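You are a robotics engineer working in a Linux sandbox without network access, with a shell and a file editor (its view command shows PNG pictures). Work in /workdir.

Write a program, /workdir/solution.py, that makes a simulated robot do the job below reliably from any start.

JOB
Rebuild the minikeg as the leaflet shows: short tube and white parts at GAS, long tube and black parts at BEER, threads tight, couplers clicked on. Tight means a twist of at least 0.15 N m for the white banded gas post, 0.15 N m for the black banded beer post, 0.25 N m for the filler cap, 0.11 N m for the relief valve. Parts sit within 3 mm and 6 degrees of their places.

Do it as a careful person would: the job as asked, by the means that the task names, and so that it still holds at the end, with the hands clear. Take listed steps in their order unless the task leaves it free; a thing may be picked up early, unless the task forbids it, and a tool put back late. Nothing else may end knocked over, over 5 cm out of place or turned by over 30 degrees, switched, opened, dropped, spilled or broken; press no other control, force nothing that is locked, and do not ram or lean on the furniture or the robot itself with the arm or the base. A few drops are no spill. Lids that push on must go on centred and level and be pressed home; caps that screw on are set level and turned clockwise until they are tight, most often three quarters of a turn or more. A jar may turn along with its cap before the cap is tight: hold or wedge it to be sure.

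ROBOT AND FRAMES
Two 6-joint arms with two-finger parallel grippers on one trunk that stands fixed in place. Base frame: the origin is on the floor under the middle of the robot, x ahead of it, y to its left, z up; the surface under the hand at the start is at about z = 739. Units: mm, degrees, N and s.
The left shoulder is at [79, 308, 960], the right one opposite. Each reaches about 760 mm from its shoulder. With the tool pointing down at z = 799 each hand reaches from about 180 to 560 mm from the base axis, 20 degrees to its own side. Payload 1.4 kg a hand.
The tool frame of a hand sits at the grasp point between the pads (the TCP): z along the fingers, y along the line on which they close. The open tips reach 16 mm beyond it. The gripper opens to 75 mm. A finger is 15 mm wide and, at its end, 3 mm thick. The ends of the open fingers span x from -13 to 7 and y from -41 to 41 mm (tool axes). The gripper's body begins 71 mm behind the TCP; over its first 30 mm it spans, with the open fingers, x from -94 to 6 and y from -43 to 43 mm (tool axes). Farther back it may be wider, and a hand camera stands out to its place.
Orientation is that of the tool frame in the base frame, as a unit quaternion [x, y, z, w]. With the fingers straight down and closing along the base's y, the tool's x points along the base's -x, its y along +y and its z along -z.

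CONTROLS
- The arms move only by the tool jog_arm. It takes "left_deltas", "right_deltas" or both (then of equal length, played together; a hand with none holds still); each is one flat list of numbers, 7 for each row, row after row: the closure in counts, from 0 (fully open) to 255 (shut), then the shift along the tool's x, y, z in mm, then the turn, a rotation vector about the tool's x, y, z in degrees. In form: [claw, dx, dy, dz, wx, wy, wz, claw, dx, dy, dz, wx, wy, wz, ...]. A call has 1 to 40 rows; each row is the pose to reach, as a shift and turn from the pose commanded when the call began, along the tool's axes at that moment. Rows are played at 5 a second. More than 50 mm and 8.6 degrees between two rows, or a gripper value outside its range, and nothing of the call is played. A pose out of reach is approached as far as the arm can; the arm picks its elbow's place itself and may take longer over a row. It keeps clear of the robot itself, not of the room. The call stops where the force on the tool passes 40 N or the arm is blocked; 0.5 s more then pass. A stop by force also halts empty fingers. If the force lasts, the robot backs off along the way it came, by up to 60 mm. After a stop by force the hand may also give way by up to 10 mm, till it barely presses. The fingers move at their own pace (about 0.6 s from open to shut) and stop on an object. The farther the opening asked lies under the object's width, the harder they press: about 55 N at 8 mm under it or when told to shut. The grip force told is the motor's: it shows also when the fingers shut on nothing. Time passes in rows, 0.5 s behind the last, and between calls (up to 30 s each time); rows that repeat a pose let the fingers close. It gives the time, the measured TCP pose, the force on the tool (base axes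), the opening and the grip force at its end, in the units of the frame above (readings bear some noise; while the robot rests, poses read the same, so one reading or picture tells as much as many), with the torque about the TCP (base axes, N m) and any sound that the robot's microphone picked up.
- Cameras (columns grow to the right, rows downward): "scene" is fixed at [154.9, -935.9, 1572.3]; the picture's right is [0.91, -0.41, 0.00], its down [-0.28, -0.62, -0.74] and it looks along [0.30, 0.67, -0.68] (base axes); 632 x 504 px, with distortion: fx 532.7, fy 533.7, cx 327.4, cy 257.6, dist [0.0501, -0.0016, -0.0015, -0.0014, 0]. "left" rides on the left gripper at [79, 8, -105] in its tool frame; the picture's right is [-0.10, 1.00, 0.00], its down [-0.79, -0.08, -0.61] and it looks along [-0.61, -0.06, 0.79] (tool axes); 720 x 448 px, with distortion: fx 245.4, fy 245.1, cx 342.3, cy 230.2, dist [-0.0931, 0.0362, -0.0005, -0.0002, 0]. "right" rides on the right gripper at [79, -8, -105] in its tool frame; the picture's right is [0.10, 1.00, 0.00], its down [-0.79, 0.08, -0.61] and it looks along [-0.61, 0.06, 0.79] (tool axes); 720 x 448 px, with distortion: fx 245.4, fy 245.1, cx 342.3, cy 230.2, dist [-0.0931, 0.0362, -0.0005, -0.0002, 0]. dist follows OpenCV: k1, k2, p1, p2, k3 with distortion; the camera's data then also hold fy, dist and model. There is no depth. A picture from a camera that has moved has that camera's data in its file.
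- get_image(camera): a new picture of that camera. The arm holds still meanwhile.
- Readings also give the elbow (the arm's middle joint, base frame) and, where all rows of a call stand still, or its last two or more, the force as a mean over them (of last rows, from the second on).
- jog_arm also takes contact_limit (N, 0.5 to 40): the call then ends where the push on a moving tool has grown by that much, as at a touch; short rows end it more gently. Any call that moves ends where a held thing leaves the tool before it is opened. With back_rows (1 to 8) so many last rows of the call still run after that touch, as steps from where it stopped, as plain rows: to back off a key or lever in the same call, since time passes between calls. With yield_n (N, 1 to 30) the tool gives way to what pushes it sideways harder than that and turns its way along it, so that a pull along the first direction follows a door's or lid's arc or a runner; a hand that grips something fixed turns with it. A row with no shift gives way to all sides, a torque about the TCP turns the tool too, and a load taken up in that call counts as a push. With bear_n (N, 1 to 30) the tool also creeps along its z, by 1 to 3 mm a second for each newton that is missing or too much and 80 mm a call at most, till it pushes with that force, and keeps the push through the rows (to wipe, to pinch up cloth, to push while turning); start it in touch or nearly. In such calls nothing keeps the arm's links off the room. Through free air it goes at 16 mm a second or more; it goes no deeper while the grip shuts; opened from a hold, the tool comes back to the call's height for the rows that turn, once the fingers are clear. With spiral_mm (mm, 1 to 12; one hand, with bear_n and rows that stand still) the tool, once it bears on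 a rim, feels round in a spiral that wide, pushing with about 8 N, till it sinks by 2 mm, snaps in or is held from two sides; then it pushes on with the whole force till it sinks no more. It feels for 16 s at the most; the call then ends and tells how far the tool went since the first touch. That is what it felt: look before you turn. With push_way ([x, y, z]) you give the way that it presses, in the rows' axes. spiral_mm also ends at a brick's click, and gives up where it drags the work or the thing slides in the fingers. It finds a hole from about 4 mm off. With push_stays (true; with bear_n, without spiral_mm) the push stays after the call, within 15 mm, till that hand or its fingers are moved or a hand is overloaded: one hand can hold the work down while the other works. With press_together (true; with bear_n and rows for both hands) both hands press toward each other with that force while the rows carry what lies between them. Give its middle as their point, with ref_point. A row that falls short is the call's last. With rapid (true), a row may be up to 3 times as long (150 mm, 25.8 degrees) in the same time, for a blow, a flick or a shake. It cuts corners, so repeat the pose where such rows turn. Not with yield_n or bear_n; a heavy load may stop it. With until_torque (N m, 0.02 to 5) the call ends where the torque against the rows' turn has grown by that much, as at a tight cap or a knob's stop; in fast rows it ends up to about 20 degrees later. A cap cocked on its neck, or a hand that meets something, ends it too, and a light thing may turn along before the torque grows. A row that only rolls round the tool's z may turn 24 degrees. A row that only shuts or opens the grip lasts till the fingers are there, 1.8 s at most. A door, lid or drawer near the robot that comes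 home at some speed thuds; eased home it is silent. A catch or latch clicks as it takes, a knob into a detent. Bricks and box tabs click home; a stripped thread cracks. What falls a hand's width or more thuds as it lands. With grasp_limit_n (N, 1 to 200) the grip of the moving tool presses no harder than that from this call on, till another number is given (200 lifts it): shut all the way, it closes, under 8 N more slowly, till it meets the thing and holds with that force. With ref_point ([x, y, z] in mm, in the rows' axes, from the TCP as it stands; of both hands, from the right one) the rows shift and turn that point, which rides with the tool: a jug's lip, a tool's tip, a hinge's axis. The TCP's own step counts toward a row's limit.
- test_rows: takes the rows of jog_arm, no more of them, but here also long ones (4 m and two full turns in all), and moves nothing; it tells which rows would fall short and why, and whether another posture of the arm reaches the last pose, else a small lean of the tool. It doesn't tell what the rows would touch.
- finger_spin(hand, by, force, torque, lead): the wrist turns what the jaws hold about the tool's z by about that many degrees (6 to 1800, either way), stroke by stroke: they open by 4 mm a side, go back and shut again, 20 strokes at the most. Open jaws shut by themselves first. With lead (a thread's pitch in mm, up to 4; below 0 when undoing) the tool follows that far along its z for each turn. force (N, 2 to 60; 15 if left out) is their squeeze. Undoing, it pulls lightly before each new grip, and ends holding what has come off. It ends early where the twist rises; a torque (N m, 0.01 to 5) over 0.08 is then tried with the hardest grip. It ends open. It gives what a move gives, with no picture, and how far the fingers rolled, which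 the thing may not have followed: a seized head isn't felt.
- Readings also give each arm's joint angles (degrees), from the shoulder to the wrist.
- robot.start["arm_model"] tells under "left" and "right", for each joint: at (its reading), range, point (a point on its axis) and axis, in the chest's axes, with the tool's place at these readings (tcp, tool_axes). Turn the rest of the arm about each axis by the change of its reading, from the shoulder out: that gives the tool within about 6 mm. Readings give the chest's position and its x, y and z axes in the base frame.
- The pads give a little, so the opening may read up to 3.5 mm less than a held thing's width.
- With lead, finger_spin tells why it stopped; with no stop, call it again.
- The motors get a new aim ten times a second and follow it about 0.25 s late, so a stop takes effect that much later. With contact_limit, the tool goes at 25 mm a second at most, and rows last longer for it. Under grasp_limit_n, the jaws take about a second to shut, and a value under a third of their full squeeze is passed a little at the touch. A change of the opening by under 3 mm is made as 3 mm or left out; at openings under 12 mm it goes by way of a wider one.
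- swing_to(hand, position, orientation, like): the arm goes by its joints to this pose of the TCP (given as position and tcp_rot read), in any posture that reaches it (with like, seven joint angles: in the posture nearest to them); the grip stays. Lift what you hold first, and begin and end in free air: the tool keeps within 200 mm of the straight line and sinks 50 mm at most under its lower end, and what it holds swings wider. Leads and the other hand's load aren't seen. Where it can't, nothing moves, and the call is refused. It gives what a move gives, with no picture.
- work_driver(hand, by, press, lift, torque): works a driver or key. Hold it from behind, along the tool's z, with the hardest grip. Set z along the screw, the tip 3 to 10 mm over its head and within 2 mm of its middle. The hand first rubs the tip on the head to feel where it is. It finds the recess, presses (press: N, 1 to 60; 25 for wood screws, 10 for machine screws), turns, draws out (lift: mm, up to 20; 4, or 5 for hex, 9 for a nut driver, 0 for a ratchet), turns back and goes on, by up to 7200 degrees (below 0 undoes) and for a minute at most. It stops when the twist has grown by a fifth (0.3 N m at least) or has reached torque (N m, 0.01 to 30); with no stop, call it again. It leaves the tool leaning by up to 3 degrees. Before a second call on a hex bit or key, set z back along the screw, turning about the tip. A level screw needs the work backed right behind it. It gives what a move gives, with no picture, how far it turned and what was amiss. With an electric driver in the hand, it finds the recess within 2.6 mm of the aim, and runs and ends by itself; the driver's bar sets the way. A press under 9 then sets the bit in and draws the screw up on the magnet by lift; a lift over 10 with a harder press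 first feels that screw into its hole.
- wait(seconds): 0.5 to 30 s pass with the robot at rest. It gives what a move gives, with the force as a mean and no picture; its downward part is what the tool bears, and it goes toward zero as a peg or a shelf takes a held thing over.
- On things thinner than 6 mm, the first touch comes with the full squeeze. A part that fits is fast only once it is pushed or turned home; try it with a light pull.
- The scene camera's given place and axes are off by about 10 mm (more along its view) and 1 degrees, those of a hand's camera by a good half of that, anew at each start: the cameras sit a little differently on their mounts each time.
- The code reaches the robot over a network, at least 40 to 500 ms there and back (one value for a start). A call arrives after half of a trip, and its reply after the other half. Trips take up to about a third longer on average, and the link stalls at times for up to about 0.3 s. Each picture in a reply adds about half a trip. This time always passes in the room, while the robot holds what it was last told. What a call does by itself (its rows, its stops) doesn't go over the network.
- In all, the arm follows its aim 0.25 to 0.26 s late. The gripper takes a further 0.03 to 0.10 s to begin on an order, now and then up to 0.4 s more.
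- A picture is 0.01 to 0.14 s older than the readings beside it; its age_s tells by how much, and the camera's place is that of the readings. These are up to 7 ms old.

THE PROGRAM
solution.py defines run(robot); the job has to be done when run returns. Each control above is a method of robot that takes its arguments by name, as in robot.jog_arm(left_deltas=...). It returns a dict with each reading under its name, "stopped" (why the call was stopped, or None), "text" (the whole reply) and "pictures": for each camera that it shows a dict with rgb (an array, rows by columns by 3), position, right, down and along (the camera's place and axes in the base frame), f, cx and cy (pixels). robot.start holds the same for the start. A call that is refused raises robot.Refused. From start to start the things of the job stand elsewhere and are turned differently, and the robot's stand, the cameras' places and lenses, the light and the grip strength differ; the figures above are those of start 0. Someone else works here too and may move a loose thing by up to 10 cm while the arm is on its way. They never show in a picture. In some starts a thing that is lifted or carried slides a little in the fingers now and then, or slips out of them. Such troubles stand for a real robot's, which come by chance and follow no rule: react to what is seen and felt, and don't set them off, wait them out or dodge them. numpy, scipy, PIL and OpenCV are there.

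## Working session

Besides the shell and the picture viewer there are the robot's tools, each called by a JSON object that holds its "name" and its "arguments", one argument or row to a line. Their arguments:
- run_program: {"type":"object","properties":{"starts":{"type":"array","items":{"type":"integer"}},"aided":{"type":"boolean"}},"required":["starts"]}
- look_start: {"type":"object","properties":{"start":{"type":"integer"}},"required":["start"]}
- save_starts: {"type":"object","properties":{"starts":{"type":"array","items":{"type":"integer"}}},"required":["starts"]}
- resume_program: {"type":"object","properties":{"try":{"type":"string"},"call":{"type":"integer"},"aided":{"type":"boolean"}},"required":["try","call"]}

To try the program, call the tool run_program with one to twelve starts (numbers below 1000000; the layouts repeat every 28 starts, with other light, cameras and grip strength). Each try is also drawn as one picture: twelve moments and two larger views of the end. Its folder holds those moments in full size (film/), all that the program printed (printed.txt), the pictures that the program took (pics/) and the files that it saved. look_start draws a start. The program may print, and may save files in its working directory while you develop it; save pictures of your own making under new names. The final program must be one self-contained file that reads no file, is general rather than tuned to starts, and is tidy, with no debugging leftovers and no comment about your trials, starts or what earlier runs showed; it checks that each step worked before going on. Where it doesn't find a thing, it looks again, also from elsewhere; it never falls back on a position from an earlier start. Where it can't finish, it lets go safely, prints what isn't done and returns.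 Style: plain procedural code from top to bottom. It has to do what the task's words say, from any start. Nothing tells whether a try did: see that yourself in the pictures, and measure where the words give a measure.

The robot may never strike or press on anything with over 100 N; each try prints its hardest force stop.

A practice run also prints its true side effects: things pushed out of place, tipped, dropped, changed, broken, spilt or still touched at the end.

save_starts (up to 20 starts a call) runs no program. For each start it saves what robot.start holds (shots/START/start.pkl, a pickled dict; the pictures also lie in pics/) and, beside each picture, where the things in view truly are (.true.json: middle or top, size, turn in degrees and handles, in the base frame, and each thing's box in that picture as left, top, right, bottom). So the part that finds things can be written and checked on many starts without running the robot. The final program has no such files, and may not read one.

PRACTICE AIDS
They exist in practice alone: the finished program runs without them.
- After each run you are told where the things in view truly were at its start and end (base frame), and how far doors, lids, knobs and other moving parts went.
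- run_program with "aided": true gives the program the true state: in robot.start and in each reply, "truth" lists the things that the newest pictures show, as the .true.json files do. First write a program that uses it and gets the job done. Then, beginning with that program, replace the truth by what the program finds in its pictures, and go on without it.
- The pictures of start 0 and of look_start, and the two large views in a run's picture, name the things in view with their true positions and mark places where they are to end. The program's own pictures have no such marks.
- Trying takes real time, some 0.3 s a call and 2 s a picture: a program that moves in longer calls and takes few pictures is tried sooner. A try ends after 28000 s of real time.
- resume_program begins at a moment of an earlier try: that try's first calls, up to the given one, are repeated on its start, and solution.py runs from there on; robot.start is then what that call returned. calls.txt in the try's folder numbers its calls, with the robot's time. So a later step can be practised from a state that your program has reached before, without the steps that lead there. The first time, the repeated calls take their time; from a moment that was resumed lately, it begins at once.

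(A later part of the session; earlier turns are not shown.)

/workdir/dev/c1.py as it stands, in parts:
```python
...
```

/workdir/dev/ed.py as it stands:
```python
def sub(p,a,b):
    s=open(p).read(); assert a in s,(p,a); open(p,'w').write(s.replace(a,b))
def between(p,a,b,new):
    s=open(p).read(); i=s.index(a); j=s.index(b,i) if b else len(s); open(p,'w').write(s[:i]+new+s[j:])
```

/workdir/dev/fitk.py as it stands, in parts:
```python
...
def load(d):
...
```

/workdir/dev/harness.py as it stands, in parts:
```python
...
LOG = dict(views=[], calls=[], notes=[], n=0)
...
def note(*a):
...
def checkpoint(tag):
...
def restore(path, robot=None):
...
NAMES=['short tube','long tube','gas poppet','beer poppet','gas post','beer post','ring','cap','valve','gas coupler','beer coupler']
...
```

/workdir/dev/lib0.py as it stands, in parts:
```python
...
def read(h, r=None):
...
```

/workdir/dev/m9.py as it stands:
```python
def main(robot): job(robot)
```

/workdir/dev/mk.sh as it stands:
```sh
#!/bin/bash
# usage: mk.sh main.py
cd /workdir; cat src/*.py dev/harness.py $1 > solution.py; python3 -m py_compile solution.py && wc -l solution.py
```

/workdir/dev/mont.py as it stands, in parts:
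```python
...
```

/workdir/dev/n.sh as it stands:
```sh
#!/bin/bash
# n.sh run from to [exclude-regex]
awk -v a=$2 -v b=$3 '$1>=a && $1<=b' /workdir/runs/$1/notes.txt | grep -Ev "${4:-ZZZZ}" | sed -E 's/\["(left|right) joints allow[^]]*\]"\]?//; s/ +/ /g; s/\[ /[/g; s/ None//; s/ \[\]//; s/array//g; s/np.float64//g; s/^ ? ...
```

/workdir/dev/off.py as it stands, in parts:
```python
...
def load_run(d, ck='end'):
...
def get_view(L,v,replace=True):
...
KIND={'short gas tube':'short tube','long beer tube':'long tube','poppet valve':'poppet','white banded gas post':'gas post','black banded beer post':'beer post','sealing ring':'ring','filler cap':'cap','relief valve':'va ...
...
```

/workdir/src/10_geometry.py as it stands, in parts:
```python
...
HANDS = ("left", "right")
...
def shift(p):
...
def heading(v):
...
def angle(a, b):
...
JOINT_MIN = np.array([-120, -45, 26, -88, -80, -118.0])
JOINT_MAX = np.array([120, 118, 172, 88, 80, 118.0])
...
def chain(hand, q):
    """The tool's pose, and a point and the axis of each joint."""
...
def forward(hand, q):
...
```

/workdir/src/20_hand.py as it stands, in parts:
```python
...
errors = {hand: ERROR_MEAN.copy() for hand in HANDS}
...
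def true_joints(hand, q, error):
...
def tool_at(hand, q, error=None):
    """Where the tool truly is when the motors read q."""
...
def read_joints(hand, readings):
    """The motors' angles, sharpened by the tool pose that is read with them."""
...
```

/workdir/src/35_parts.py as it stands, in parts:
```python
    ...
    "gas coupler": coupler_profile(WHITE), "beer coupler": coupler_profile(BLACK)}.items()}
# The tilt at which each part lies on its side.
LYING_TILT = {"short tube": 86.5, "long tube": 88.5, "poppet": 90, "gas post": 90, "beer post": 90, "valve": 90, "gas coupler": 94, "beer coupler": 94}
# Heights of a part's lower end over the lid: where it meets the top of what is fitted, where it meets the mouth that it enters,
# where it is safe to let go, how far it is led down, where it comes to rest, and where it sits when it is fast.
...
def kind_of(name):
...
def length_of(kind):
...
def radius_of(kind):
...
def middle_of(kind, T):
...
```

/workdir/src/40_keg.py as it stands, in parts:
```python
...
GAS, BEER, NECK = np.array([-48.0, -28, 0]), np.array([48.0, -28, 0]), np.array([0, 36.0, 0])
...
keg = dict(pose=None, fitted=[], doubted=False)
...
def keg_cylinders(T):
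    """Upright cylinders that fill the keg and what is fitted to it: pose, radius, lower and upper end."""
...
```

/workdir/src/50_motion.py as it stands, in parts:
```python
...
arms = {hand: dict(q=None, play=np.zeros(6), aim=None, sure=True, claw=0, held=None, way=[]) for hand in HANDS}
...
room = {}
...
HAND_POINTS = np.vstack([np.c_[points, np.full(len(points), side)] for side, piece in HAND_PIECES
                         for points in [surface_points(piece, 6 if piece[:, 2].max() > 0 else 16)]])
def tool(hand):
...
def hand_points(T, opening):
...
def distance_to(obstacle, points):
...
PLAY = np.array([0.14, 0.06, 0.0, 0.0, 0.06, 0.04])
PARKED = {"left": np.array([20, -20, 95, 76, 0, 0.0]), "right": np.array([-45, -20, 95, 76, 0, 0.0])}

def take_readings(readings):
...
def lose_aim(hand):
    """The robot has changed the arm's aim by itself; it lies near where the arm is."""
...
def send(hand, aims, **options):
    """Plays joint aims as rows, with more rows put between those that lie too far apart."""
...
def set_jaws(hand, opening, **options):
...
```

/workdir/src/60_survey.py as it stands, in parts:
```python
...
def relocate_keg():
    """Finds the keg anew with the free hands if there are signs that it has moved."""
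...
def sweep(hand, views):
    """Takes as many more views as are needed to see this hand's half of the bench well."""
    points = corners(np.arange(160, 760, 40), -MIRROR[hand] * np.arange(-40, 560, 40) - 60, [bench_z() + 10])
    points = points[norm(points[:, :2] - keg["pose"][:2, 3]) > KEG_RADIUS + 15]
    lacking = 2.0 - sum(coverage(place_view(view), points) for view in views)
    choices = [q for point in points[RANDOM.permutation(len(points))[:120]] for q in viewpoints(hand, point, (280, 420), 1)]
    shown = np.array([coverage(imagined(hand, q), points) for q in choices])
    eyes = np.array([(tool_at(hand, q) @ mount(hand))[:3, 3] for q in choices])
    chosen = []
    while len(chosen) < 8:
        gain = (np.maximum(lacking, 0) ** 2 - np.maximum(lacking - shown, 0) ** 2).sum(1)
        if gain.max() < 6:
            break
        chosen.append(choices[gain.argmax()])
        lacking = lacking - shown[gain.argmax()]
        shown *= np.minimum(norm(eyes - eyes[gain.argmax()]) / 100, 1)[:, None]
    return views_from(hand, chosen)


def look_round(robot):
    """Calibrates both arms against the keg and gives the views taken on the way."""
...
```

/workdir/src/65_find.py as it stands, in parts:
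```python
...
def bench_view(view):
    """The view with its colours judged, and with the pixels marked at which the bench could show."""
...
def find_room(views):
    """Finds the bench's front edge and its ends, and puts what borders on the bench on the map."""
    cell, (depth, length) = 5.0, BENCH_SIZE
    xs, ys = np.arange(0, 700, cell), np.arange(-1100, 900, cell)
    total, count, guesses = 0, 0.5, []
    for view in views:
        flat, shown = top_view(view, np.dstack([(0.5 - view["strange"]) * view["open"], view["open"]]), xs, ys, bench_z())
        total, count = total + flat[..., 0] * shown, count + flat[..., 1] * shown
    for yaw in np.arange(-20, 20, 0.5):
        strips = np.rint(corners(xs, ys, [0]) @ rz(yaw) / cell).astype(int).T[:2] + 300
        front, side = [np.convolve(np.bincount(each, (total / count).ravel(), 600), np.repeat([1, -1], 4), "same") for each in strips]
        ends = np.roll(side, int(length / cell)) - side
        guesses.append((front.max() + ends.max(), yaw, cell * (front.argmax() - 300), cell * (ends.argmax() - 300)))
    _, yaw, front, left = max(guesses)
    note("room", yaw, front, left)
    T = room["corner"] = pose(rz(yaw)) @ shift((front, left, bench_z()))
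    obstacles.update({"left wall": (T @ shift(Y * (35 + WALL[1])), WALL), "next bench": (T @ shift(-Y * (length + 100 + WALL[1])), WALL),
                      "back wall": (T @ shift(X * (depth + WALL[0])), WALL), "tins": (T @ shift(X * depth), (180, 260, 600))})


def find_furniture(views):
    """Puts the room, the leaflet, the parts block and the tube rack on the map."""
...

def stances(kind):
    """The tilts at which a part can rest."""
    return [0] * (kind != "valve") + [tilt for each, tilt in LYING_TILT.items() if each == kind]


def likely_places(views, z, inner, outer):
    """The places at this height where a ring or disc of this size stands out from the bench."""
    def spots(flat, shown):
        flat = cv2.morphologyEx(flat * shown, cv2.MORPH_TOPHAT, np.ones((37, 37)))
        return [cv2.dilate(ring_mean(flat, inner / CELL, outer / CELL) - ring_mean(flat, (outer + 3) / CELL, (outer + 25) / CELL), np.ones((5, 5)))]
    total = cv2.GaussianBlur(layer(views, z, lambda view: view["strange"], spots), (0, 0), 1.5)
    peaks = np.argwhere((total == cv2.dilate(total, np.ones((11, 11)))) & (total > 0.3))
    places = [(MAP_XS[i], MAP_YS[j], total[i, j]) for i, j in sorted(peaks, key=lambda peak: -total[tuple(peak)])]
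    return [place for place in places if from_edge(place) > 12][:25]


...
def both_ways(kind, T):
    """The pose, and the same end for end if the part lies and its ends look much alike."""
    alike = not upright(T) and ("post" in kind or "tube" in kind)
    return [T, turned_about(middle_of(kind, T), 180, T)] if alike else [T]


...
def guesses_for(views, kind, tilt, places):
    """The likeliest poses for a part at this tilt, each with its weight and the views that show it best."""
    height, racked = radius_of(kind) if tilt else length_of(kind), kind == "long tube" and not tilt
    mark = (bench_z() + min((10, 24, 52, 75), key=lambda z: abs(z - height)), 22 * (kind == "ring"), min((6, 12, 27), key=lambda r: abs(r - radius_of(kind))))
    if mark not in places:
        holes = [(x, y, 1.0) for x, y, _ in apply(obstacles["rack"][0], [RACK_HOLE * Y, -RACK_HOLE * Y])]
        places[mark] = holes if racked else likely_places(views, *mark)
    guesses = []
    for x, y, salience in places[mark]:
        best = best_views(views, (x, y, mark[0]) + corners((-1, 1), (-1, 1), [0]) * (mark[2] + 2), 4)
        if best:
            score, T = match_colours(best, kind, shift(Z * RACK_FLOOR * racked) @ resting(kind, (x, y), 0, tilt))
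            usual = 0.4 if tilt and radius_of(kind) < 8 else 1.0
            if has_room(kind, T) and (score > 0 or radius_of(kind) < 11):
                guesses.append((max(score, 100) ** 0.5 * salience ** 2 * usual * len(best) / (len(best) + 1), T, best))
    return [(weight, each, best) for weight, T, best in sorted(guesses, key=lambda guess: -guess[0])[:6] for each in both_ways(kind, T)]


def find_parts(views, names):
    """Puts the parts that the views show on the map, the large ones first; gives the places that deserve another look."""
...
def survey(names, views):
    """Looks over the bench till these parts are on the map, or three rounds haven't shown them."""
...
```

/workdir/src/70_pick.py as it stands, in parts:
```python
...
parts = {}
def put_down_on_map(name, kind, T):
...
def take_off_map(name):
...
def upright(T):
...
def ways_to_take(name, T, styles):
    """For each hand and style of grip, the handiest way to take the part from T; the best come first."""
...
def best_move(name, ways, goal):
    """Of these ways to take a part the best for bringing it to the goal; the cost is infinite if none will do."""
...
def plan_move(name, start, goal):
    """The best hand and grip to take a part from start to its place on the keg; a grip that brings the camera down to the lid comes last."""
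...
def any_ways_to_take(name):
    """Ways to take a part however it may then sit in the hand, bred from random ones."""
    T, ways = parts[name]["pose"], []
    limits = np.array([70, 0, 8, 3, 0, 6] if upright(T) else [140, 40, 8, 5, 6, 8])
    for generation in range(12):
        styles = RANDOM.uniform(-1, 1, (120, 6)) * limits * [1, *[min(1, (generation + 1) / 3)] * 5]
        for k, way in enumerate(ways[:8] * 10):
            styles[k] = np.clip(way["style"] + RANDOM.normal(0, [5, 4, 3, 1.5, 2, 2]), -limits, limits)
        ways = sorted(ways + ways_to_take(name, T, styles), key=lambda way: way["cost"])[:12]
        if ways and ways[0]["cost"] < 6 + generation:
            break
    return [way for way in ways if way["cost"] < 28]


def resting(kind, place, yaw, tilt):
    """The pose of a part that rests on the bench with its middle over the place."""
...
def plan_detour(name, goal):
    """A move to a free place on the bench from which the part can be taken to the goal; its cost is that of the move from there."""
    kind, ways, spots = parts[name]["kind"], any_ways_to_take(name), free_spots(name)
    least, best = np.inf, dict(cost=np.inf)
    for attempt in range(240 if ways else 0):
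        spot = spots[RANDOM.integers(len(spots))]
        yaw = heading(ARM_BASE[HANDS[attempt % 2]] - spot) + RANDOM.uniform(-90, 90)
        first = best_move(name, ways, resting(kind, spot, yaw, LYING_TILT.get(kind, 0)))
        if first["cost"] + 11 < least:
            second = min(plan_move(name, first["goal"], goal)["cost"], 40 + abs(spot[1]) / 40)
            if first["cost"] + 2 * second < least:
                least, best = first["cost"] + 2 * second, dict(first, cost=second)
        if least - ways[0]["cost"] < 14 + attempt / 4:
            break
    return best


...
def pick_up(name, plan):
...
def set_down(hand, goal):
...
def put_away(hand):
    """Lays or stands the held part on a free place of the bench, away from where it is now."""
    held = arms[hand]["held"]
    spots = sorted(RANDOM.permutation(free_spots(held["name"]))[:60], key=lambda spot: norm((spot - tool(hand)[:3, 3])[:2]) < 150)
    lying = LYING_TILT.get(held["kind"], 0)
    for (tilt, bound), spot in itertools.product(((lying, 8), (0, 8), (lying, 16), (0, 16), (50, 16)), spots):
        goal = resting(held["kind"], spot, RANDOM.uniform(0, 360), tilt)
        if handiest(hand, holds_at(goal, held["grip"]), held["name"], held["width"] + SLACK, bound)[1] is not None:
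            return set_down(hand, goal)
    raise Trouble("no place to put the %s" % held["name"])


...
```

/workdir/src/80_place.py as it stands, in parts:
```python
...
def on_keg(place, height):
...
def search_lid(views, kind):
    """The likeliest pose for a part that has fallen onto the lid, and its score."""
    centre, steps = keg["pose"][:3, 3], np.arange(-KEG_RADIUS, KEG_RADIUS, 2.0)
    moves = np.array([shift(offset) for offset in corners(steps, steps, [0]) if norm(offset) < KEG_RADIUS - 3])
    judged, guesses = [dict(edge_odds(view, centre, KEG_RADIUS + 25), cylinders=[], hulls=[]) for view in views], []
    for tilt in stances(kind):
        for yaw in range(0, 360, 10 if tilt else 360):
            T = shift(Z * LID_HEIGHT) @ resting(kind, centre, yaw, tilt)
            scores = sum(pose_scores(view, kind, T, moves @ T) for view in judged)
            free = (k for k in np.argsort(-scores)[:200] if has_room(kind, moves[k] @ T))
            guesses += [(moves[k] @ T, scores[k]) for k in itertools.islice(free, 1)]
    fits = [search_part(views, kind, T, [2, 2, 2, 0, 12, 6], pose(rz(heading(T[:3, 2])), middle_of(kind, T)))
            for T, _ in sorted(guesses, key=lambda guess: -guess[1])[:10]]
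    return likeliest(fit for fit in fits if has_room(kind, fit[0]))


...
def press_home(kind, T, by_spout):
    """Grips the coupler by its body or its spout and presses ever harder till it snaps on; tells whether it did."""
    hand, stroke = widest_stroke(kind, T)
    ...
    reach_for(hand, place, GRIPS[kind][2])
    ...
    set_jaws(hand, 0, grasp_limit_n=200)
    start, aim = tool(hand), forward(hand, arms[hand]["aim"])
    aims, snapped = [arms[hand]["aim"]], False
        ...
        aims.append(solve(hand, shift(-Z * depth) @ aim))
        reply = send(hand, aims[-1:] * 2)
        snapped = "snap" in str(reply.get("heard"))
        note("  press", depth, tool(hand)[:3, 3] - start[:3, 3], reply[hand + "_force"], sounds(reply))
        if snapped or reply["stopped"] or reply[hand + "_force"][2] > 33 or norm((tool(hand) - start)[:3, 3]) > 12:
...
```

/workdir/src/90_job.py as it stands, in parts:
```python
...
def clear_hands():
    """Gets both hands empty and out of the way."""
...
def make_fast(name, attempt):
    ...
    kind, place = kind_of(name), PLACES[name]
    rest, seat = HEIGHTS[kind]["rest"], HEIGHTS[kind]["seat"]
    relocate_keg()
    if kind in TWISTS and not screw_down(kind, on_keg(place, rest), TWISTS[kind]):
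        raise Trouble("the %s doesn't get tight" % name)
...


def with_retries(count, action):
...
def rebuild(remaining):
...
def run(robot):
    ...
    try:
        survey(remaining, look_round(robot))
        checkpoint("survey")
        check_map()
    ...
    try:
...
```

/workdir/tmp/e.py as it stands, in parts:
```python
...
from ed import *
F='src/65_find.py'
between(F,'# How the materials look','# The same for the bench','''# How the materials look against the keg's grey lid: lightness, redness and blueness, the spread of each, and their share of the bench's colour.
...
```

View /workdir/tmp/a.png

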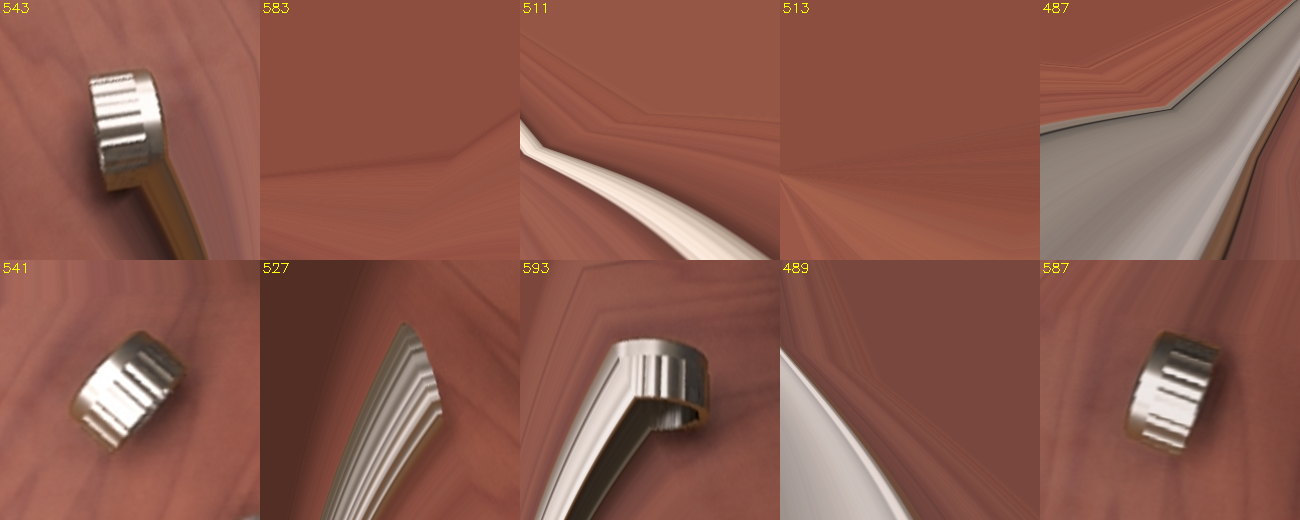

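```bash
cd /workdir; python3 - <<'E'
exec(open('/workdir/dev/ed.py').read())
p='src/35_parts.py'
between(p,'# The tilt at which each part lies','# Heights of','''# The tilts at which each part can rest; the first is the one that it is put down in.
STANCES = {"short tube": (86.5, 0), "long tube": (88.5, 0), "poppet": (90, 0), "gas post": (90, 0), "beer post": (90, 0), "ring": (0,),
           "cap": (0, 92, 180), "valve": (90,), "gas coupler": (94, 0), "beer coupler": (94, 0)}
''')
p='src/65_find.py'
between(p,'def stances(kind):','def likely_places','')
sub(p,'for tilt in stances(kind)','for tilt in STANCES[kind]')
sub(p,'radius_of(kind) if tilt else length_of(kind)','radius_of(kind) if tilt % 180 else length_of(kind)')
sub(p,'("post" in kind or "tube" in kind)','kind.endswith(("post", "tube", "cap"))')
sub(p,'ends = np.roll(side, int(length / cell)) - side','ends = (np.roll(side, int(length / cell)) - side)[300:]')
sub(p,'cell * (ends.argmax() - 300)','cell * ends.argmax()')
p='src/60_survey.py'
sub(p,'while len(chosen) < 8:','while choices and len(chosen) < 8:')
p='src/70_pick.py'
sub(p,'[70, 0, 8, 3, 0, 6] if upright(T) else','[70, 0, 8, 3, 0, 6] if T[2, 2] > 0.7 else')
sub(p,'''    least, best = np.inf, dict(cost=np.inf)
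''','''    tilt = STANCES[kind][1 if kind == "cap" and parts[name]["pose"][2, 2] < 0.7 else 0]
    least, best = np.inf, dict(cost=np.inf)
''')
sub(p,'LYING_TILT.get(kind, 0)))','tilt))')
between(p,'    lying = LYING_TILT.get(held','        goal = resting(held','''    stances = STANCES[held["kind"]]
    for (tilt, bound), spot in itertools.product([(tilt, 8) for tilt in stances] + [(tilt, 16) for tilt in stances + (0, 50)], spots):
''')
p='src/80_place.py'
sub(p,'for tilt in stances(kind):','for tilt in STANCES[kind]:')
sub(p,'10 if tilt else 360','10 if tilt % 180 else 360')
between(p,'    start, aim = tool(hand), forward(hand, arms[hand]["aim"])','        reply = send(hand, aims[-1:] * 2)','''    start, (_, points, axes) = tool(hand), chain(hand, true_joints(hand, arms[hand]["q"], errors[hand]))
    lead_per_newton = np.cross(axes, T[:3, 3] - points) @ -Z / 1000 / STIFFNESS
    aims, snapped = [arms[hand]["aim"]], False
    for push in range(4, 44, 4):
        aims.append(np.clip(aims[0] + push * lead_per_newton, JOINT_MIN + 1, JOINT_MAX - 1))
''')
sub(p,'note("  press", depth,','note("  press", push,')
sub('src/50_motion.py','''PARKED =''','''# The torque of each motor in N m for a degree that it trails.
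STIFFNESS = np.array([1.4, 1.4, 1.4, 0.175, 0.175, 0.175])
PARKED =''')
sub('src/90_job.py','''HEIGHTS[kind]["seat"]
    relocate_keg()''','''HEIGHTS[kind]["seat"]
    keg["doubted"] |= attempt > 0
    relocate_keg()''')
E
grep -n "LYING_TILT\|stances(" src/*.py dev/harness.py; for a in "208 lie" "204 get" "207 go"; do set -- $a; n=$(grep TROUBLE runs/049_start$1/notes.txt | grep -m1 " $2 " | awk '{print $1}'); echo "== $1 $n"; dev/n.sh 049_start$1 $((n-( $1==207 ? 150 : 14 ))) $((n+22)) "anchor|held fit|turned|test|TRUTH" | cut -c1-105 | tail -42; done
```

```text
== 208 210
199 pick miss 1.18
200 at grasp [0.87 0.76 -0.36 0.05 -0.08 -0.08] width 40.80
206 PLAN gas post ('right', ([-48, 0]), (6.4)) ('right', ([-48, 0]), (6.4))
209 pick fit gas post 66.28 [2.51 16.13 0.29 -0. 9.4 -7.99]
210 TROUBLE the part doesn't lie as it seemed to
214 PLAN gas post ('right', ([-55, 0]), (6.9)) ('right', ([-55, 0]), (6.9))
217 pick fit gas post 69.71 [-1.94 0.8 -0.03 -0. 0.84 0.21]
220 pick fit gas post 74.23 [-0.14 0.01 -0.1 0. -0.18 -0.17]
221 pick miss 0.97
222 at grasp [-0.79 0.37 0.54 -0.02 0.14 -0.28] width 24.40
229 versus gas post end [-48.77 -26.63 52.42] tilt 0/0 err [-0.54 0.09 -0.08]
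== 204 573
563 inspect cap 59/8.3 59/8.4
563 versus cap end [0.03 36.04 8.29] tilt 0/0 err [0.69 0.12 0.29]
563 CHECKPOINT cap
563 PLAN valve ('left', ([-42, 12]), (8.2)) ('left', ([-42, 12]), (8.2))
567 pick fit valve 103.37 [-1.08 -1.14 -0.21 0. -0.41 1.32]
570 pick fit valve 99.62 [-0.86 -0.32 -0.11 -0. -0.04 0.75]
572 pick miss 3.87
573 TROUBLE the fingers don't get to the valve
576 PLAN valve ('left', ([-42, 12]), (8.1)) ('left', ([-42, 12]), (8.1))
579 pick fit valve 108.25 [-0.02 0.21 -0.29 0. -0.25 1.39]
582 pick fit valve 101.26 [-0.33 -0.58 0.18 0. -0.59 0.57]
584 pick miss 1.02
585 at grasp [0.09 0.2 -0.5 -0.01 0.04 -0.16] width 19.60
592 versus valve end [-0.43 36.46 49.65] tilt 1/1 err [0.36 0.63 -0.35]
== 207 645
507 CHECKPOINT cap
507 PLAN valve ('right', ([-42, 0]), (25.9)) ('left', ([-8., 12., 2., 3., -1., -0.]), (6.5))
511 pick fit valve 161.44 [-1.51 7.33 -4.06 -0. -0.09 -2.78]
514 pick fit valve 161.61 [-1.33 5.96 -5.05 -0. -0.02 -0.04]
518 pick miss 1.05
519 at grasp [-1.59 0.1 0.45 0.44 -0.74 -0.66] width 29.60
525 PLAN valve ('right', ([-42, 0]), (6.5)) ('right', ([-42, 0]), (6.5))
529 pick fit valve 127.31 [-9.3 -7.34 1.56 -0. -0.38 -13.48]
532 pick fit valve 128.02 [-0.13 2.64 0.44 -0. -3.97 0.37]
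535 pick miss 0.66
536 at grasp [0.06 -0.89 0.2 0.43 -0.04 -0.08] width 19.80
543 versus valve end [1.36 33.5 58.83] tilt 4/5 err [-0.02 -0.31 -0.21]
547 versus valve end [-0.57 35.46 37.18] tilt 0/1 err [0.16 -0.87 0.18]
552 lower 29 tip [0.06 0.58 34.61] axis [-0.27 -0.36] F [0.2, 0.3, 5.7] w 19.60
554 versus valve end [0.68 36.69 35.6 ] tilt 1/1 err [0.16 -0.07 -0.4 ]
556 felt tip [0.02 2.21 37.32] axis [-0.28 -0.79] F [3.1, -1.3, 2.9] w 19.60
558 versus valve end [0.76 36.59 37.02] tilt 1/1 err [-0.42 -0.85 0.01]
566 versus valve end [-0.51 37.16 49.32] tilt 1/1 err [-0.25 -0.82 -0.68]
570 versus valve end [0.45 35.76 39.22] tilt 1/2 err [-0.27 0.03 -0.78]
573 lower 29 tip [1.08 0.13 34.25] axis [-0.58 0.24] F [2.6, -2.0, 5.2] w 19.60
575 versus valve end [0.3 35.77 34.84] tilt 1/2 err [-0.06 -0.87 -0.16]
577 felt tip [4.25 2.7 35.81] axis [-1.39 -1. ] F [4.4, -1.4, 2.1] w 19.60
579 versus valve end [4.77 38.8 35.55] tilt 2/2 err [-0.5 -0.16 -0.46]
587 versus valve end [0.67 35.92 50.7 ] tilt 0/1 err [0.33 -0.84 -0.3 ]
590 versus valve end [0.41 35.15 39.41] tilt 2/1 err [-0.13 -1.15 -0.6 ]
593 lower 29 tip [0.35 0.09 36.28] axis [-1.14 1.22] F [1.5, -2.0, 5.2] w 19.60
595 versus valve end [-0.06 36.69 36.76] tilt 0/1 err [-0.39 -0.1 -0.24]
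597 felt tip [0.94 1.67 37.7 ] axis [-0.42 -0.56] F [4.6, -2.4, 2.9] w 19.60
599 versus valve end [0.93 36.96 37.26] tilt 1/1 err [-0.41 -0.28 -0.74]
607 versus valve end [-0.26 37.12 49.89] tilt 0/0 err [-0.09 -0.68 -0.11]
610 versus valve end [0.29 36.4 38.85] tilt 0/1 err [0.01 -0.42 -0.15]
615 lower 29 tip [0.34 0.34 35.8 ] axis [-0.55 -0.18] F [-0.7, -1.2, 4.0] w 19.60
617 versus valve end [0.14 36.03 36.14] tilt 0/1 err [-0.23 -0.74 -0.86]
619 felt tip [4. 2.42 36.25] axis [-1.44 -0.67] F [4.7, -1.7, 3.8] w 19.60
621 versus valve end [4.98 38.44 35.78] tilt 2/2 err [0.11 1.06 -0.23]
629 versus valve end [-0.75 36.83 50.44] tilt 0/0 err [0.06 0.42 0.44]
633 versus valve end [0.04 35.51 38.1 ] tilt 1/1 err [-0.88 -0.05 0.1 ]
638 lower 29 tip [0.57 0.89 36.9 ] axis [-1.5 0.44] F [0.6, -1.4, 5.3] w 19.60
640 versus valve end [0.6 36.64 38.15] tilt 1/1 err [0.04 -0.15 0.15]
642 felt tip [4.02 3.39 39.05] axis [-1.77 -1.21] F [3.8, -2.8, 3.4] w 19.60
644 versus valve end [4.73 39.5 38.24] tilt 3/2 err [0.46 0.58 0.22]
645 TROUBLE the valve doesn't go into its place
```

```bash
cd /workdir; python3 dev/c1.py 049_start207 cap right 547 552 593 | tail -3; python3 dev/vf.py 049_start207 70 554 595 | tail -1; sed -n '/^def keg_cylinders/,/^def keg_o/p' src/40_keg.py; dev/n.sh 049_start207 645 720 "anchor|held fit|turned|test|TRUTH" | cut -c1-105 | head -16
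```

```text
547 [  1.1  24.5 105.7  47.3 -39.7  89.4] [ 423. -158.  922.] [(0, 'keg'), (43, 'other'), (60, 'back wall')] ["right joints allow a turn about the tool's z of: [20.0, -220.0]"]
552 [  1.1  24.7 106.3  45.9 -40.   89.3] [ 424. -158.  919.] [(-3, 'keg'), (45, 'other'), (60, 'back wall')] ["right joints allow a turn about the tool's z of: [20.0, -220.0]"]
593 [  1.3  28.4 100.7  52.5 -40.5  83.1] [ 424. -156.  920.] [(-1, 'keg'), (43, 'other'), (60, 'back wall')] ["right joints allow a turn about the tool's z of: [30.0, -210.0]"]
595 [([425.0, -152.0, 915.0], -173.0, 1)] [ 423.9  -152.61  917.46] 306.4434736530518
def keg_cylinders(T):
    """Upright cylinders that fill the keg and what is fitted to it: pose, radius, lower and upper end."""
    cylinders = []
    for place, radius, top in ((GAS, 8.6, STUB_HEIGHT), (BEER, 8.6, STUB_HEIGHT), (NECK, 22.0, NECK_HEIGHT)):
        steps = [(r, height + z) for kind, height in fitted_at(place) for z, r, _ in PROFILES[kind]]
        reached = 0
        for radius, top in sorted(steps + [(radius, top - 2.5)], reverse=True):
            if top > reached + 3:
                cylinders.append((T @ shift(place), radius, 0, top))
                reached = top
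    return cylinders + [(T, KEG_RADIUS, -LID_HEIGHT, -1)]


def keg_outline(eye):
645 TROUBLE the valve doesn't go into its place
671 RELOCATE [-0.65 1.06 -0.29 -0.04 -0.09 -0.38]
671 PLAN valve ('right', ([-42, 12]), (7.0)) ('right', ([-42, 12]), (7.0))
675 pick fit valve 107.14 [-1.63 -7.71 -0.61 0. 0.2 2.67]
678 pick fit valve 115.77 [-2.15 -0.21 -0.37 -0. -0.08 0.01]
681 pick miss 0.67
682 at grasp [-0.47 0.39 -0.72 -0.28 -0.15 0.13] width 19.60
689 versus valve end [1.34 33.53 48.75] tilt 2/1 err [0.7 0.38 -0.26]
692 versus valve end [-0.62 36.42 38.96] tilt 1/1 err [0.87 0.62 -0.04]
697 lower 29 tip [0.35 0.16 33.39] axis [-1.31 0.67] F [-1.2, -0.9, 3.2] w 19.60
699 versus valve end [0.17 36.17 33.44] tilt 1/1 err [0.21 0.67 0.44]
700 lower 29 tip [0.05 0.44 33.17] axis [-0.97 -0.38] F [-0.2, -0.8, 2.7] w 19.60
704 inspect valve 270/31.1 270/31.1
704 versus valve end [0.66 34.91 31.08] tilt 2/0 err [0.66 -0.17 0.07]
704 CHECKPOINT in valve
704 stroke right 14 10.00
```

View /workdir/tmp/a.png

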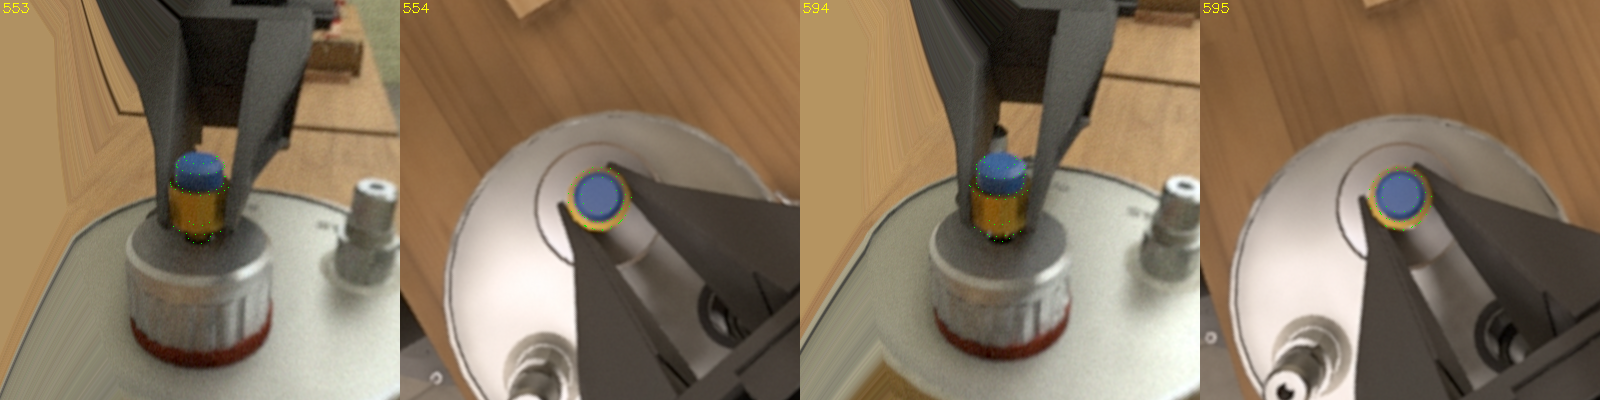

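```bash
cd /workdir; cat > dev/c2.py <<'E'
# c2.py runs : gaps between hand and keg cylinders at each valve lowering
exec(open('/workdir/dev/off.py').read())
for run in sys.argv[1:]:
    try: L=load_run(run,'cap')
    except Exception: continue
    ls=[l.split() for l in open(L['dir']+'/notes.txt') if ' lower 29 ' in l]
    for l in ls[:1]+ls[-1:]*(len(ls)>2):
        n=int(l[0]); c=[c for c in L['calls'] if c['n']==n][0]; r=c['r']; h=list(c['kw'])[0].split('_')[0]
        held=[v for v in L['views'] if v['n']<n][-1]['held'][h]
        T=tool_at(h,read_joints(h,r)); P=hand_points(T,r[h+'_gripper_width']); tip=HAND_POINTS[:,2]>-15
        th=[(C@shift(Z*(lo+hi)/2),(rad,(hi-lo)/2)) for C,rad,lo,hi in keg_cylinders(keg['pose'])]
        d=np.min([distance_to(t,P) for t in th],0)
        print(run[-9:],n,len(ls),'z %.1f'%((T@held['grip'])[2,3]-keg['pose'][2,3]),'slant %.0f'%angle(T[:3,2],-Z),'tips %.1f'%d[tip].min(),'body %.1f'%d[~tip].min(),HAND_POINTS[~tip][d[~tip].argmin()].round(0),'Fz',r[h+'_force'][2])
E
python3 dev/c2.py runs/04[89]_*
```

```text
8_start19 518 1 z 31.0 slant 48 tips 6.5 body 7.7 [-53.  16. -35.   1.] Fz 3.0
_start200 543 1 z 30.4 slant 50 tips -0.2 body 14.2 [-31.   0. -15.   1.] Fz 1.3
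_start201 540 1 z 30.6 slant 49 tips 7.3 body 21.4 [-31.   0. -15.   1.] Fz 3.3
_start202 571 1 z 30.1 slant 41 tips 3.3 body 13.3 [-64.   0. -47.  -1.] Fz 3.0
_start203 500 1 z 30.9 slant 48 tips 4.9 body 19.7 [-31.   0. -15.  -1.] Fz 3.4
8_start23 652 1 z 30.9 slant 48 tips 4.1 body 17.2 [-31.   0. -15.  -1.] Fz 2.7
8_start66 831 1 z 30.4 slant 49 tips 3.6 body 16.3 [-31.   0. -15.   1.] Fz 0.5
9_start10 804 1 z 30.5 slant 42 tips 6.7 body 22.8 [-31.   0. -15.  -1.] Fz 1.3
_start204 602 1 z 31.6 slant 42 tips 5.4 body 21.1 [-31.   0. -15.   1.] Fz 0.8
_start205 563 1 z 30.4 slant 47 tips 5.1 body 18.5 [-31.   0. -15.   1.] Fz 2.8
_start207 552 7 z 34.8 slant 42 tips 0.0 body 5.9 [-53.  16. -35.   1.] Fz 5.7
_start207 700 7 z 32.9 slant 43 tips 7.3 body 11.6 [-53.  16. -35.   1.] Fz 2.7
_start210 531 1 z 30.4 slant 41 tips 5.2 body 11.3 [-48. -14. -30.  -1.] Fz 3.0
9_start66 637 1 z 30.7 slant 47 tips 0.5 body 17.2 [-31.   0. -15.   1.] Fz 1.0
```

```bash
cd /workdir; cat > dev/f1.py <<'E'
# f1.py run ck from to names : find_parts on logged views
exec(open('/workdir/dev/off.py').read())
L=load_run(sys.argv[1],sys.argv[2]); a,b=int(sys.argv[3]),int(sys.argv[4]); names=sys.argv[5].split(',')
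for n in list(parts): take_off_map(n)
vs=[bench_view(get_view(L,v)) for v in L['views'] if a<=v['n']<=b and v['name']!='scene']
find_furniture(vs); ALL=[]; find_parts(vs,names)
th=[t for v in L['views'] if a<=v['n']<=b for t in v['truth'] or [] if KIND.get(t['name'])==kind_of(names[0])][-1:]
print(len(vs),[(t['centre'],t['tilt'],t['yaw']) for t in th])
for e in sorted([e for e in ALL if e['kind']==kind_of(names[0])],key=lambda e:-e['f'])[:7]:
    print(middle_of(e['kind'],e['pose']).round(),'tilt %.0f yaw %.0f'%(angle(e['pose'][:3,2],Z),heading(e['pose'][:3,2])),*['%s %.2f'%(k,e[k]) for k in ('f','mk','match','score','bare','n')])
print(list(parts))
E
python3 dev/f1.py 049_start208 ring 490 523 "cap,valve,gas coupler,beer coupler"; python3 dev/f1.py 049_start208 ring 610 645 "cap,valve,gas coupler,beer coupler"; sed -n 474,479p runs/049_start208/calls.txt | cut -c1-80
```

```text
16 [([399.0, -207.0, 758.0], 92, -109.0)]
[ 399. -207.  762.] tilt 92 yaw 162 f 31.41 mk 14.47 match 0.56 score 17.90 bare 0.99 n 3.00
[ 400. -207.  762.] tilt 92 yaw -17 f 21.41 mk 14.47 match 0.49 score 17.83 bare 0.99 n 3.00
[ 453. -396.  749.] tilt 180 yaw 59 f -0.11 mk 1.92 match 0.29 score -24.05 bare 0.97 n 2.00
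[ 409. -205.  749.] tilt 0 yaw 125 f -0.22 mk 11.27 match 0.33 score -16.79 bare 0.93 n 3.00
['valve', 'cap', 'beer coupler', 'gas coupler']
17 [([399.0, -207.0, 758.0], 92, -109.0)]
[ 400. -207.  762.] tilt 92 yaw 162 f 54.63 mk 20.30 match 0.61 score 43.38 bare 0.97 n 4.00
[ 401. -207.  762.] tilt 92 yaw -17 f 27.41 mk 20.30 match 0.50 score 12.73 bare 0.97 n 4.00
[ 401. -200.  749.] tilt 0 yaw -70 f 0.27 mk 14.78 match 0.38 score -29.20 bare 0.85 n 4.00
[ 406. -203.  749.] tilt 180 yaw 34 f 0.11 mk 4.42 match 0.38 score -26.13 bare 0.86 n 4.00
[ 454. -399.  749.] tilt 180 yaw -163 f -0.30 mk 3.71 match 0.26 score -26.08 bare 0.95 n 3.00
['cap', 'beer coupler', 'gas coupler', 'valve']
474 969.4 s jog_arm
475 970.5 s jog_arm
476 973.2 s jog_arm
477 976.2 s jog_arm
478 976.5 s get_image
479 978.4 s jog_arm
```

```bash
cd /workdir; cat > dev/m10.py <<'E'
def main(robot):
    restore('/workdir/runs/049_start208/ck_ring.pkl',robot); LOG['n']=477
    for h in HANDS: arms[h].update(q=None,held=None,claw=0)
    take_readings(robot.start)
    for h in HANDS: lose_aim(h); set_jaws(h,75)
    remaining=NAMES[7:]; take_off_map('cap'); survey(remaining,[])
    note('cap',middle_of('cap',parts['cap']['pose']),parts['cap']['pose'][:3,2])
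    ways=ways_to_take('cap',parts['cap']['pose'],zip((-125,-135,125,135)))
    best=min([best_move('cap',ways,resting('cap',(340,-230),0,180))],key=lambda w:w['cost']); note('flip',best['cost'],best['style'])
    pick_up('cap',best); set_down(best['hand'],best['goal']); take_off_map('cap'); checkpoint('flipped')
    survey(remaining,[]); note('cap',middle_of('cap',parts['cap']['pose']),parts['cap']['pose'][:3,2])
    rebuild(remaining); clear_hands()
E
dev/mk.sh dev/m10.py
```

```text
2475 solution.py
```

{"name": "resume_program", "arguments": {
  "try": "runs/049_start208",
  "call": 477,
  "aided": true
}}

```text
start 208: the program ran to its end; ended at 1028 s after 35 calls; force stops 0; side effects: none; picture: runs/050_start208/film.png
truly, at the start (base frame, mm): minikeg middle [397.0, -38.0, 807.0], turned 170.0 degrees; short gas tube middle [438.0, 77.0, 757.0], turned 150.0 degrees; poppet valve middle [592.0, 61.0, 744.0], turned -133.0 degrees; long beer tube middle [716.0, 241.0, 802.0], turned -114.0 degrees; poppet valve middle [380.0, 99.0, 744.0], turned -112.0 degrees; sealing ring middle [346.0, -360.0, 735.0], turned 51.0 degrees; white banded gas post middle [591.0, -32.0, 744.0], turned -20.0 degrees; gas coupler middle [496.0, -262.0, 745.0], turned -40.0 degrees; black banded beer post middle [398.0, 241.0, 744.0], turned -58.0 degrees; beer coupler middle [457.0, -392.0, 745.0], turned 70.0 degrees; filler cap middle [366.0, -248.0, 745.0], turned -149.0 degrees; relief valve middle [458.0, 366.0, 741.0], turned 54.0 degrees; parts block middle [487.0, 221.0, 740.0], turned -96.0 degrees
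truly, at the end (base frame, mm): minikeg middle [397.0, -37.0, 807.0], turned 170.0 degrees; sealing ring middle [390.0, -74.0, 865.0], turned 172.0 degrees; white banded gas post middle [449.0, -18.0, 882.0], turned 165.0 degrees; gas coupler middle [496.0, -262.0, 745.0], turned -40.0 degrees; black banded beer post middle [354.0, -2.0, 882.0], turned 85.0 degrees; beer coupler middle [457.0, -392.0, 745.0], turned 70.0 degrees; filler cap middle [399.0, -207.0, 758.0], turned -109.0 degrees; relief valve middle [458.0, 366.0, 741.0], turned 54.0 degrees; parts block middle [487.0, 221.0, 740.0], turned -96.0 degrees
Traceback (most recent call last):
  File "solution.py", line 2405, in run
    main(Proxy(robot))
    ~~~~^^^^^^^^^^^^^^
  File "solution.py", line 2472, in main
    best=min([best_move('cap',ways,resting('cap',(340,-230),0,180))],key=lambda w:w['cost']); note('flip',best['cost'],best['style'])
                                                                                                                       ~~~~^^^^^^^^^
KeyError: 'style'

cpu 17 real 62 calls 512 MB 262
```

```bash
cd /workdir; cat > dev/q20.py <<'E'
exec(open('/workdir/dev/off.py').read())
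L=load_run('050_start208'); T=parts['cap']['pose']; goal=on_keg(NECK,23)
p=plan_move('cap',T,goal); print(p['cost'],p.get('style'))
p=plan_detour('cap',goal); print(p['cost'],p.get('style'),p['goal'][:3,2:].T)
ways=ways_to_take('cap',T,zip((-115,-125,-135,115,125,135))); print([(w['style'],w['hand'],round(w['cost'],1)) for w in ways])
for spot in ((340,-230),(280,-300),(450,-200),(350,-400),(300,-150)):
    b=best_move('cap',ways,resting('cap',spot,0,180)); print(spot,b['cost'],b.get('style'))
for spot in ((340,-230),(280,-400),(560,-150),(300,150),(600,-400)):
    put_down_on_map('cap','cap',resting('cap',spot,0,180)); t=time.time()
    p=plan_detour('cap',goal); print(spot,p['cost'],p.get('style'),time.time()-t)
E
python3 dev/q20.py
```

```text
6.233383041059715 (-48, 0)
6.36784588669429 [-106.69   -1.95    0.66   -0.41    0.83   -1.44] [[  -0.71    0.71   -0.03]
 [ 349.87 -339.91  762.9 ]]
[((-115,), 'right', np.float64(1.9)), ((-125,), 'right', np.float64(16.7))]
(340, -230) inf None
(280, -300) inf None
(450, -200) inf None
(350, -400) inf None
(300, -150) inf None
(340, -230) 7.183044625033725 [-131.86   -0.75   -0.94    0.93    0.97   -0.1 ] 12.98791790008545
(280, -400) 5.805663495749994 [-132.27   -0.34    5.19    0.47    1.42    0.86] 5.518207311630249
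(560, -150) 5.726968856277697 [-128.96    1.07    8.     -0.44   -1.49   -0.57] 8.866253137588501
(300, 150) 8.760997094985365 [-131.89    0.98   -2.1     0.3    -0.75   -0.61] 15.500321388244629
(600, -400) 6.164312821369466 [-131.01    0.79    4.63   -0.29    0.08    0.53] 6.172908544540405
```

```bash
cd /workdir; sed -i "s/zip((-125,-135,125,135))/zip((-115,-120))/; s/\[best_move('cap',ways,resting('cap',(340,-230),0,180))\]/[best_move('cap',ways,resting('cap',(340,-230),y,156)) for y in range(0,360,20)]/" dev/m10.py; dev/mk.sh dev/m10.py
```

```text
2475 solution.py
```

{"name": "resume_program", "arguments": {
  "try": "runs/049_start208",
  "call": 477,
  "aided": true
}}

```text
start 208: the program ran to its end; ended at 1818 s after 397 calls; force stops 0; side effects: none; picture: runs/051_start208/film.png
truly, at the start (base frame, mm): minikeg middle [397.0, -38.0, 807.0], turned 170.0 degrees; short gas tube middle [438.0, 77.0, 757.0], turned 150.0 degrees; poppet valve middle [592.0, 61.0, 744.0], turned -133.0 degrees; long beer tube middle [716.0, 241.0, 802.0], turned -114.0 degrees; poppet valve middle [380.0, 99.0, 744.0], turned -112.0 degrees; sealing ring middle [346.0, -360.0, 735.0], turned 51.0 degrees; white banded gas post middle [591.0, -32.0, 744.0], turned -20.0 degrees; gas coupler middle [496.0, -262.0, 745.0], turned -40.0 degrees; black banded beer post middle [398.0, 241.0, 744.0], turned -58.0 degrees; beer coupler middle [457.0, -392.0, 745.0], turned 70.0 degrees; filler cap middle [366.0, -248.0, 745.0], turned -149.0 degrees; relief valve middle [458.0, 366.0, 741.0], turned 54.0 degrees; parts block middle [487.0, 221.0, 740.0], turned -96.0 degrees
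truly, at the end (base frame, mm): minikeg middle [396.0, -38.0, 807.0], turned 170.0 degrees; sealing ring middle [390.0, -74.0, 865.0], turned 171.0 degrees; white banded gas post middle [449.0, -18.0, 882.0], turned 165.0 degrees; gas coupler middle [449.0, -18.0, 916.0], turned -81.0 degrees; black banded beer post middle [354.0, -1.0, 882.0], turned 84.0 degrees; beer coupler middle [354.0, -1.0, 916.0], turned 161.0 degrees; filler cap middle [390.0, -73.0, 883.0], turned 100.0 degrees; relief valve middle [390.0, -73.0, 904.0], turned 132.0 degrees; parts block middle [487.0, 221.0, 740.0], turned -96.0 degrees
cpu 182 real 1275 calls 874 MB 352
```

```bash
cd /workdir; dev/n.sh 051_start208 477 900 "anchor|held fit|turned|TRUTH|box|pick miss|versus|valve|coupler|at grasp|lower" | cut -c1-105; n=$(grep "CHECKPOINT flipped" runs/051_start208/notes.txt | awk '{print $1}'); python3 dev/f1.py 051_start208 flipped $n $((n+36)) "cap,valve,gas coupler,beer coupler"
```

```text
512 survey 16 [[399. -207. 762.]]
512 survey 16 [[399. -207. 762.]]
512 cap [398.75 -207.45 762.41] [-0.95 0.31 -0.03]
512 flip 8.11 (-115,)
515 pick fit cap 15.65 [-0.35 0.31 0. 0. -0.05 -1.54]
518 pick fit cap 29.07 [-0.4 0.51 0.03 0. -0.18 0.49]
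529 CHECKPOINT flipped
563 survey 16 []
563 cap [336.5 -232.43 749.37] [0. -0. -1.]
563 PLAN cap (None, np.int64(0), inf) ('right', ([-131., 2., -8., 0., 0., -1.]), (6.3))
566 pick fit cap 54.89 [1.85 -0.73 1.26 0.05 -0.27 -0. ]
569 pick fit cap 59.33 [0.22 -0.82 1.3 -0.29 -0.11 -0. ]
579 PLAN cap ('left', ([-42, 12]), (6.3)) ('left', ([-42, 12]), (6.3))
583 pick fit cap 56.06 [5.11 -5.78 -0.84 -0. 0.16 1.44]
586 pick fit cap 48.47 [-0.45 0.17 -0.03 -0. -0.07 0.84]
608 inspect cap 147/13.9 148/13.9
608 CHECKPOINT in cap
608 stroke right 15 10.00
652 test 5 [-0.11, 0.12, 0.61] [5.4, 1.6, 2.9] 3.68
657 inspect cap 86/8.4 85/8.6
657 CHECKPOINT cap
708 stroke right 15 10.00
755 test 5 [-0.12, 0.09, 0.19] [2.3, 1.2, 1.8] 1.80
756 test 10 [-0.02, 0.12, 0.47] [3.9, 1.6, 3.0] 3.05
814 press 4 [-0.32 -0.11 -0.97] [0.5, 0.5, 5.6]
815 press 8 [-0.76 -0.07 -2.38] [-4.0, -4.5, 7.0]
816 press 12 [-1.55 -0.23 -3.61] [-1.9, -2.4, 11.3]
817 press 16 [-2.75 -0.6 -5.11] [0.8, -0.5, 16.7]
818 press 20 [-3.9 -0.95 -7.11] [-1.5, -1.5, 19.1] ['heard: snap']
851 felt tip [0.03 -1.28 33.78] axis [0.46 -0.14] F [-0.6, -4.7, -0.4] w 25.20
864 press 4 [0.27 0.07 -0.71] [2.3, 4.4, 9.0]
865 press 8 [-0.29 -0.11 -2.34] [1.8, 3.5, 11.8]
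866 press 12 [-0.69 -0.19 -2.9 ] [-1.0, -0.8, 11.5]
867 press 16 [-0.5 0.02 -3.01] [-2.5, -2.2, 13.9]
868 press 20 [-0.59 0.03 -4.92] [0.8, 1.5, 20.4] ['heard: snap']
874 CHECKPOINT end
16 [([336.0, -233.0, 745.0], 180, -11.0)]
[ 336. -232.  749.] tilt 180 yaw -19 f 38.88 mk 12.54 match 0.64 score 64.89 bare 0.98 n 2.00
[ 334. -231.  749.] tilt 0 yaw 159 f 20.45 mk 15.95 match 0.47 score 41.84 bare 0.97 n 2.00
[ 337. -236.  762.] tilt 92 yaw 168 f 0.90 mk 14.29 match 0.38 score -1.57 bare 0.96 n 2.00
[ 492. -266.  762.] tilt 92 yaw -133 f -0.10 mk 2.51 match 0.31 score -15.92 bare 0.99 n 3.00
[ 490. -267.  762.] tilt 92 yaw 38 f -0.11 mk 2.51 match 0.31 score -17.90 bare 0.97 n 3.00
[ 454. -403.  749.] tilt 180 yaw 88 f -0.22 mk 4.05 match 0.29 score -20.04 bare 0.96 n 4.00
[ 341. -238.  762.] tilt 92 yaw -5 f -0.52 mk 14.29 match 0.31 score -20.27 bare 0.98 n 2.00
['beer coupler', 'gas coupler', 'cap', 'valve']
```

```bash
cd /workdir; cat > dev/f2.py <<'E'
exec(open('/workdir/dev/off.py').read())
for run in sys.argv[1:]:
    try: L=load_run(run,'survey'); n=pickle.load(open(run+'/ck_survey.pkl','rb'))[0]
    except Exception: L=load_run(run); n=64
    for k in list(parts): take_off_map(k)
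    room.clear()
    vs=[bench_view(get_view(L,v)) for v in L['views'][3:] if v['n']<=n and v['name']!='scene']
    find_furniture(vs); ALL=[]; find_parts(vs,['cap']); best={}
    for e in ALL: t=round(angle(e['pose'][:3,2],Z)/90); best[t]=max(best.get(t,-9),round(float(e['f']),1))
    print(run[-9:],room['corner'][:2,3].round(),sorted(best.items()),flush=True)
E
(python3 dev/f2.py runs/048_* > tmp/o1 &  python3 dev/f2.py runs/049_start2* > tmp/o2; wait); cat tmp/o1 tmp/o2
```

```text
8_start10 [180. 518.] [(0, 78.5), (1, 0.3)]
8_start19 [110. 515.] [(0, 49.6), (1, 0.1), (2, 2.9)]
_start200 [138. 678.] [(0, 57.7), (1, 0.1), (2, -0.1)]
_start201 [135. 639.] [(0, 59.0), (1, 3.0), (2, 18.4)]
_start202 [155. 581.] [(0, 94.9), (1, 0.5), (2, 6.7)]
_start203 [150. 524.] [(0, 55.0), (1, -0.0), (2, 10.0)]
8_start23 [276. 483.] [(0, 57.7), (1, -0.7), (2, -0.2)]
8_start66 [291. 656.] [(0, 43.4), (1, -0.4), (2, 0.1)]
_start204 [187. 635.] [(0, 37.5), (1, -0.2), (2, 0.7)]
_start205 [195. 572.] [(0, 76.7), (1, 1.2), (2, 15.1)]
_start207 [334. 505.] [(0, 68.2), (1, -0.4), (2, 16.2)]
_start208 [303. 637.] [(0, 86.9), (1, -0.8), (2, 25.3)]
_start209 [255. 510.] [(0, 50.8), (1, -0.0), (2, -0.3)]
_start210 [219. 621.] [(0, 29.0), (1, 0.3), (2, 5.0)]
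```

```bash
cd /workdir; python3 - <<'E'
exec(open('/workdir/dev/ed.py').read())
sub('src/90_job.py','''        survey(remaining, look_round(robot))
''','''        views = look_round(robot)
        with_retries(3, lambda attempt: survey(remaining, views))
        views.clear()
''')
E
dev/mk.sh dev/m9.py; df -h /workdir | tail -1
```

```text
2466 solution.py
/dev/vda        252G  9.0G   73G  12% /
```

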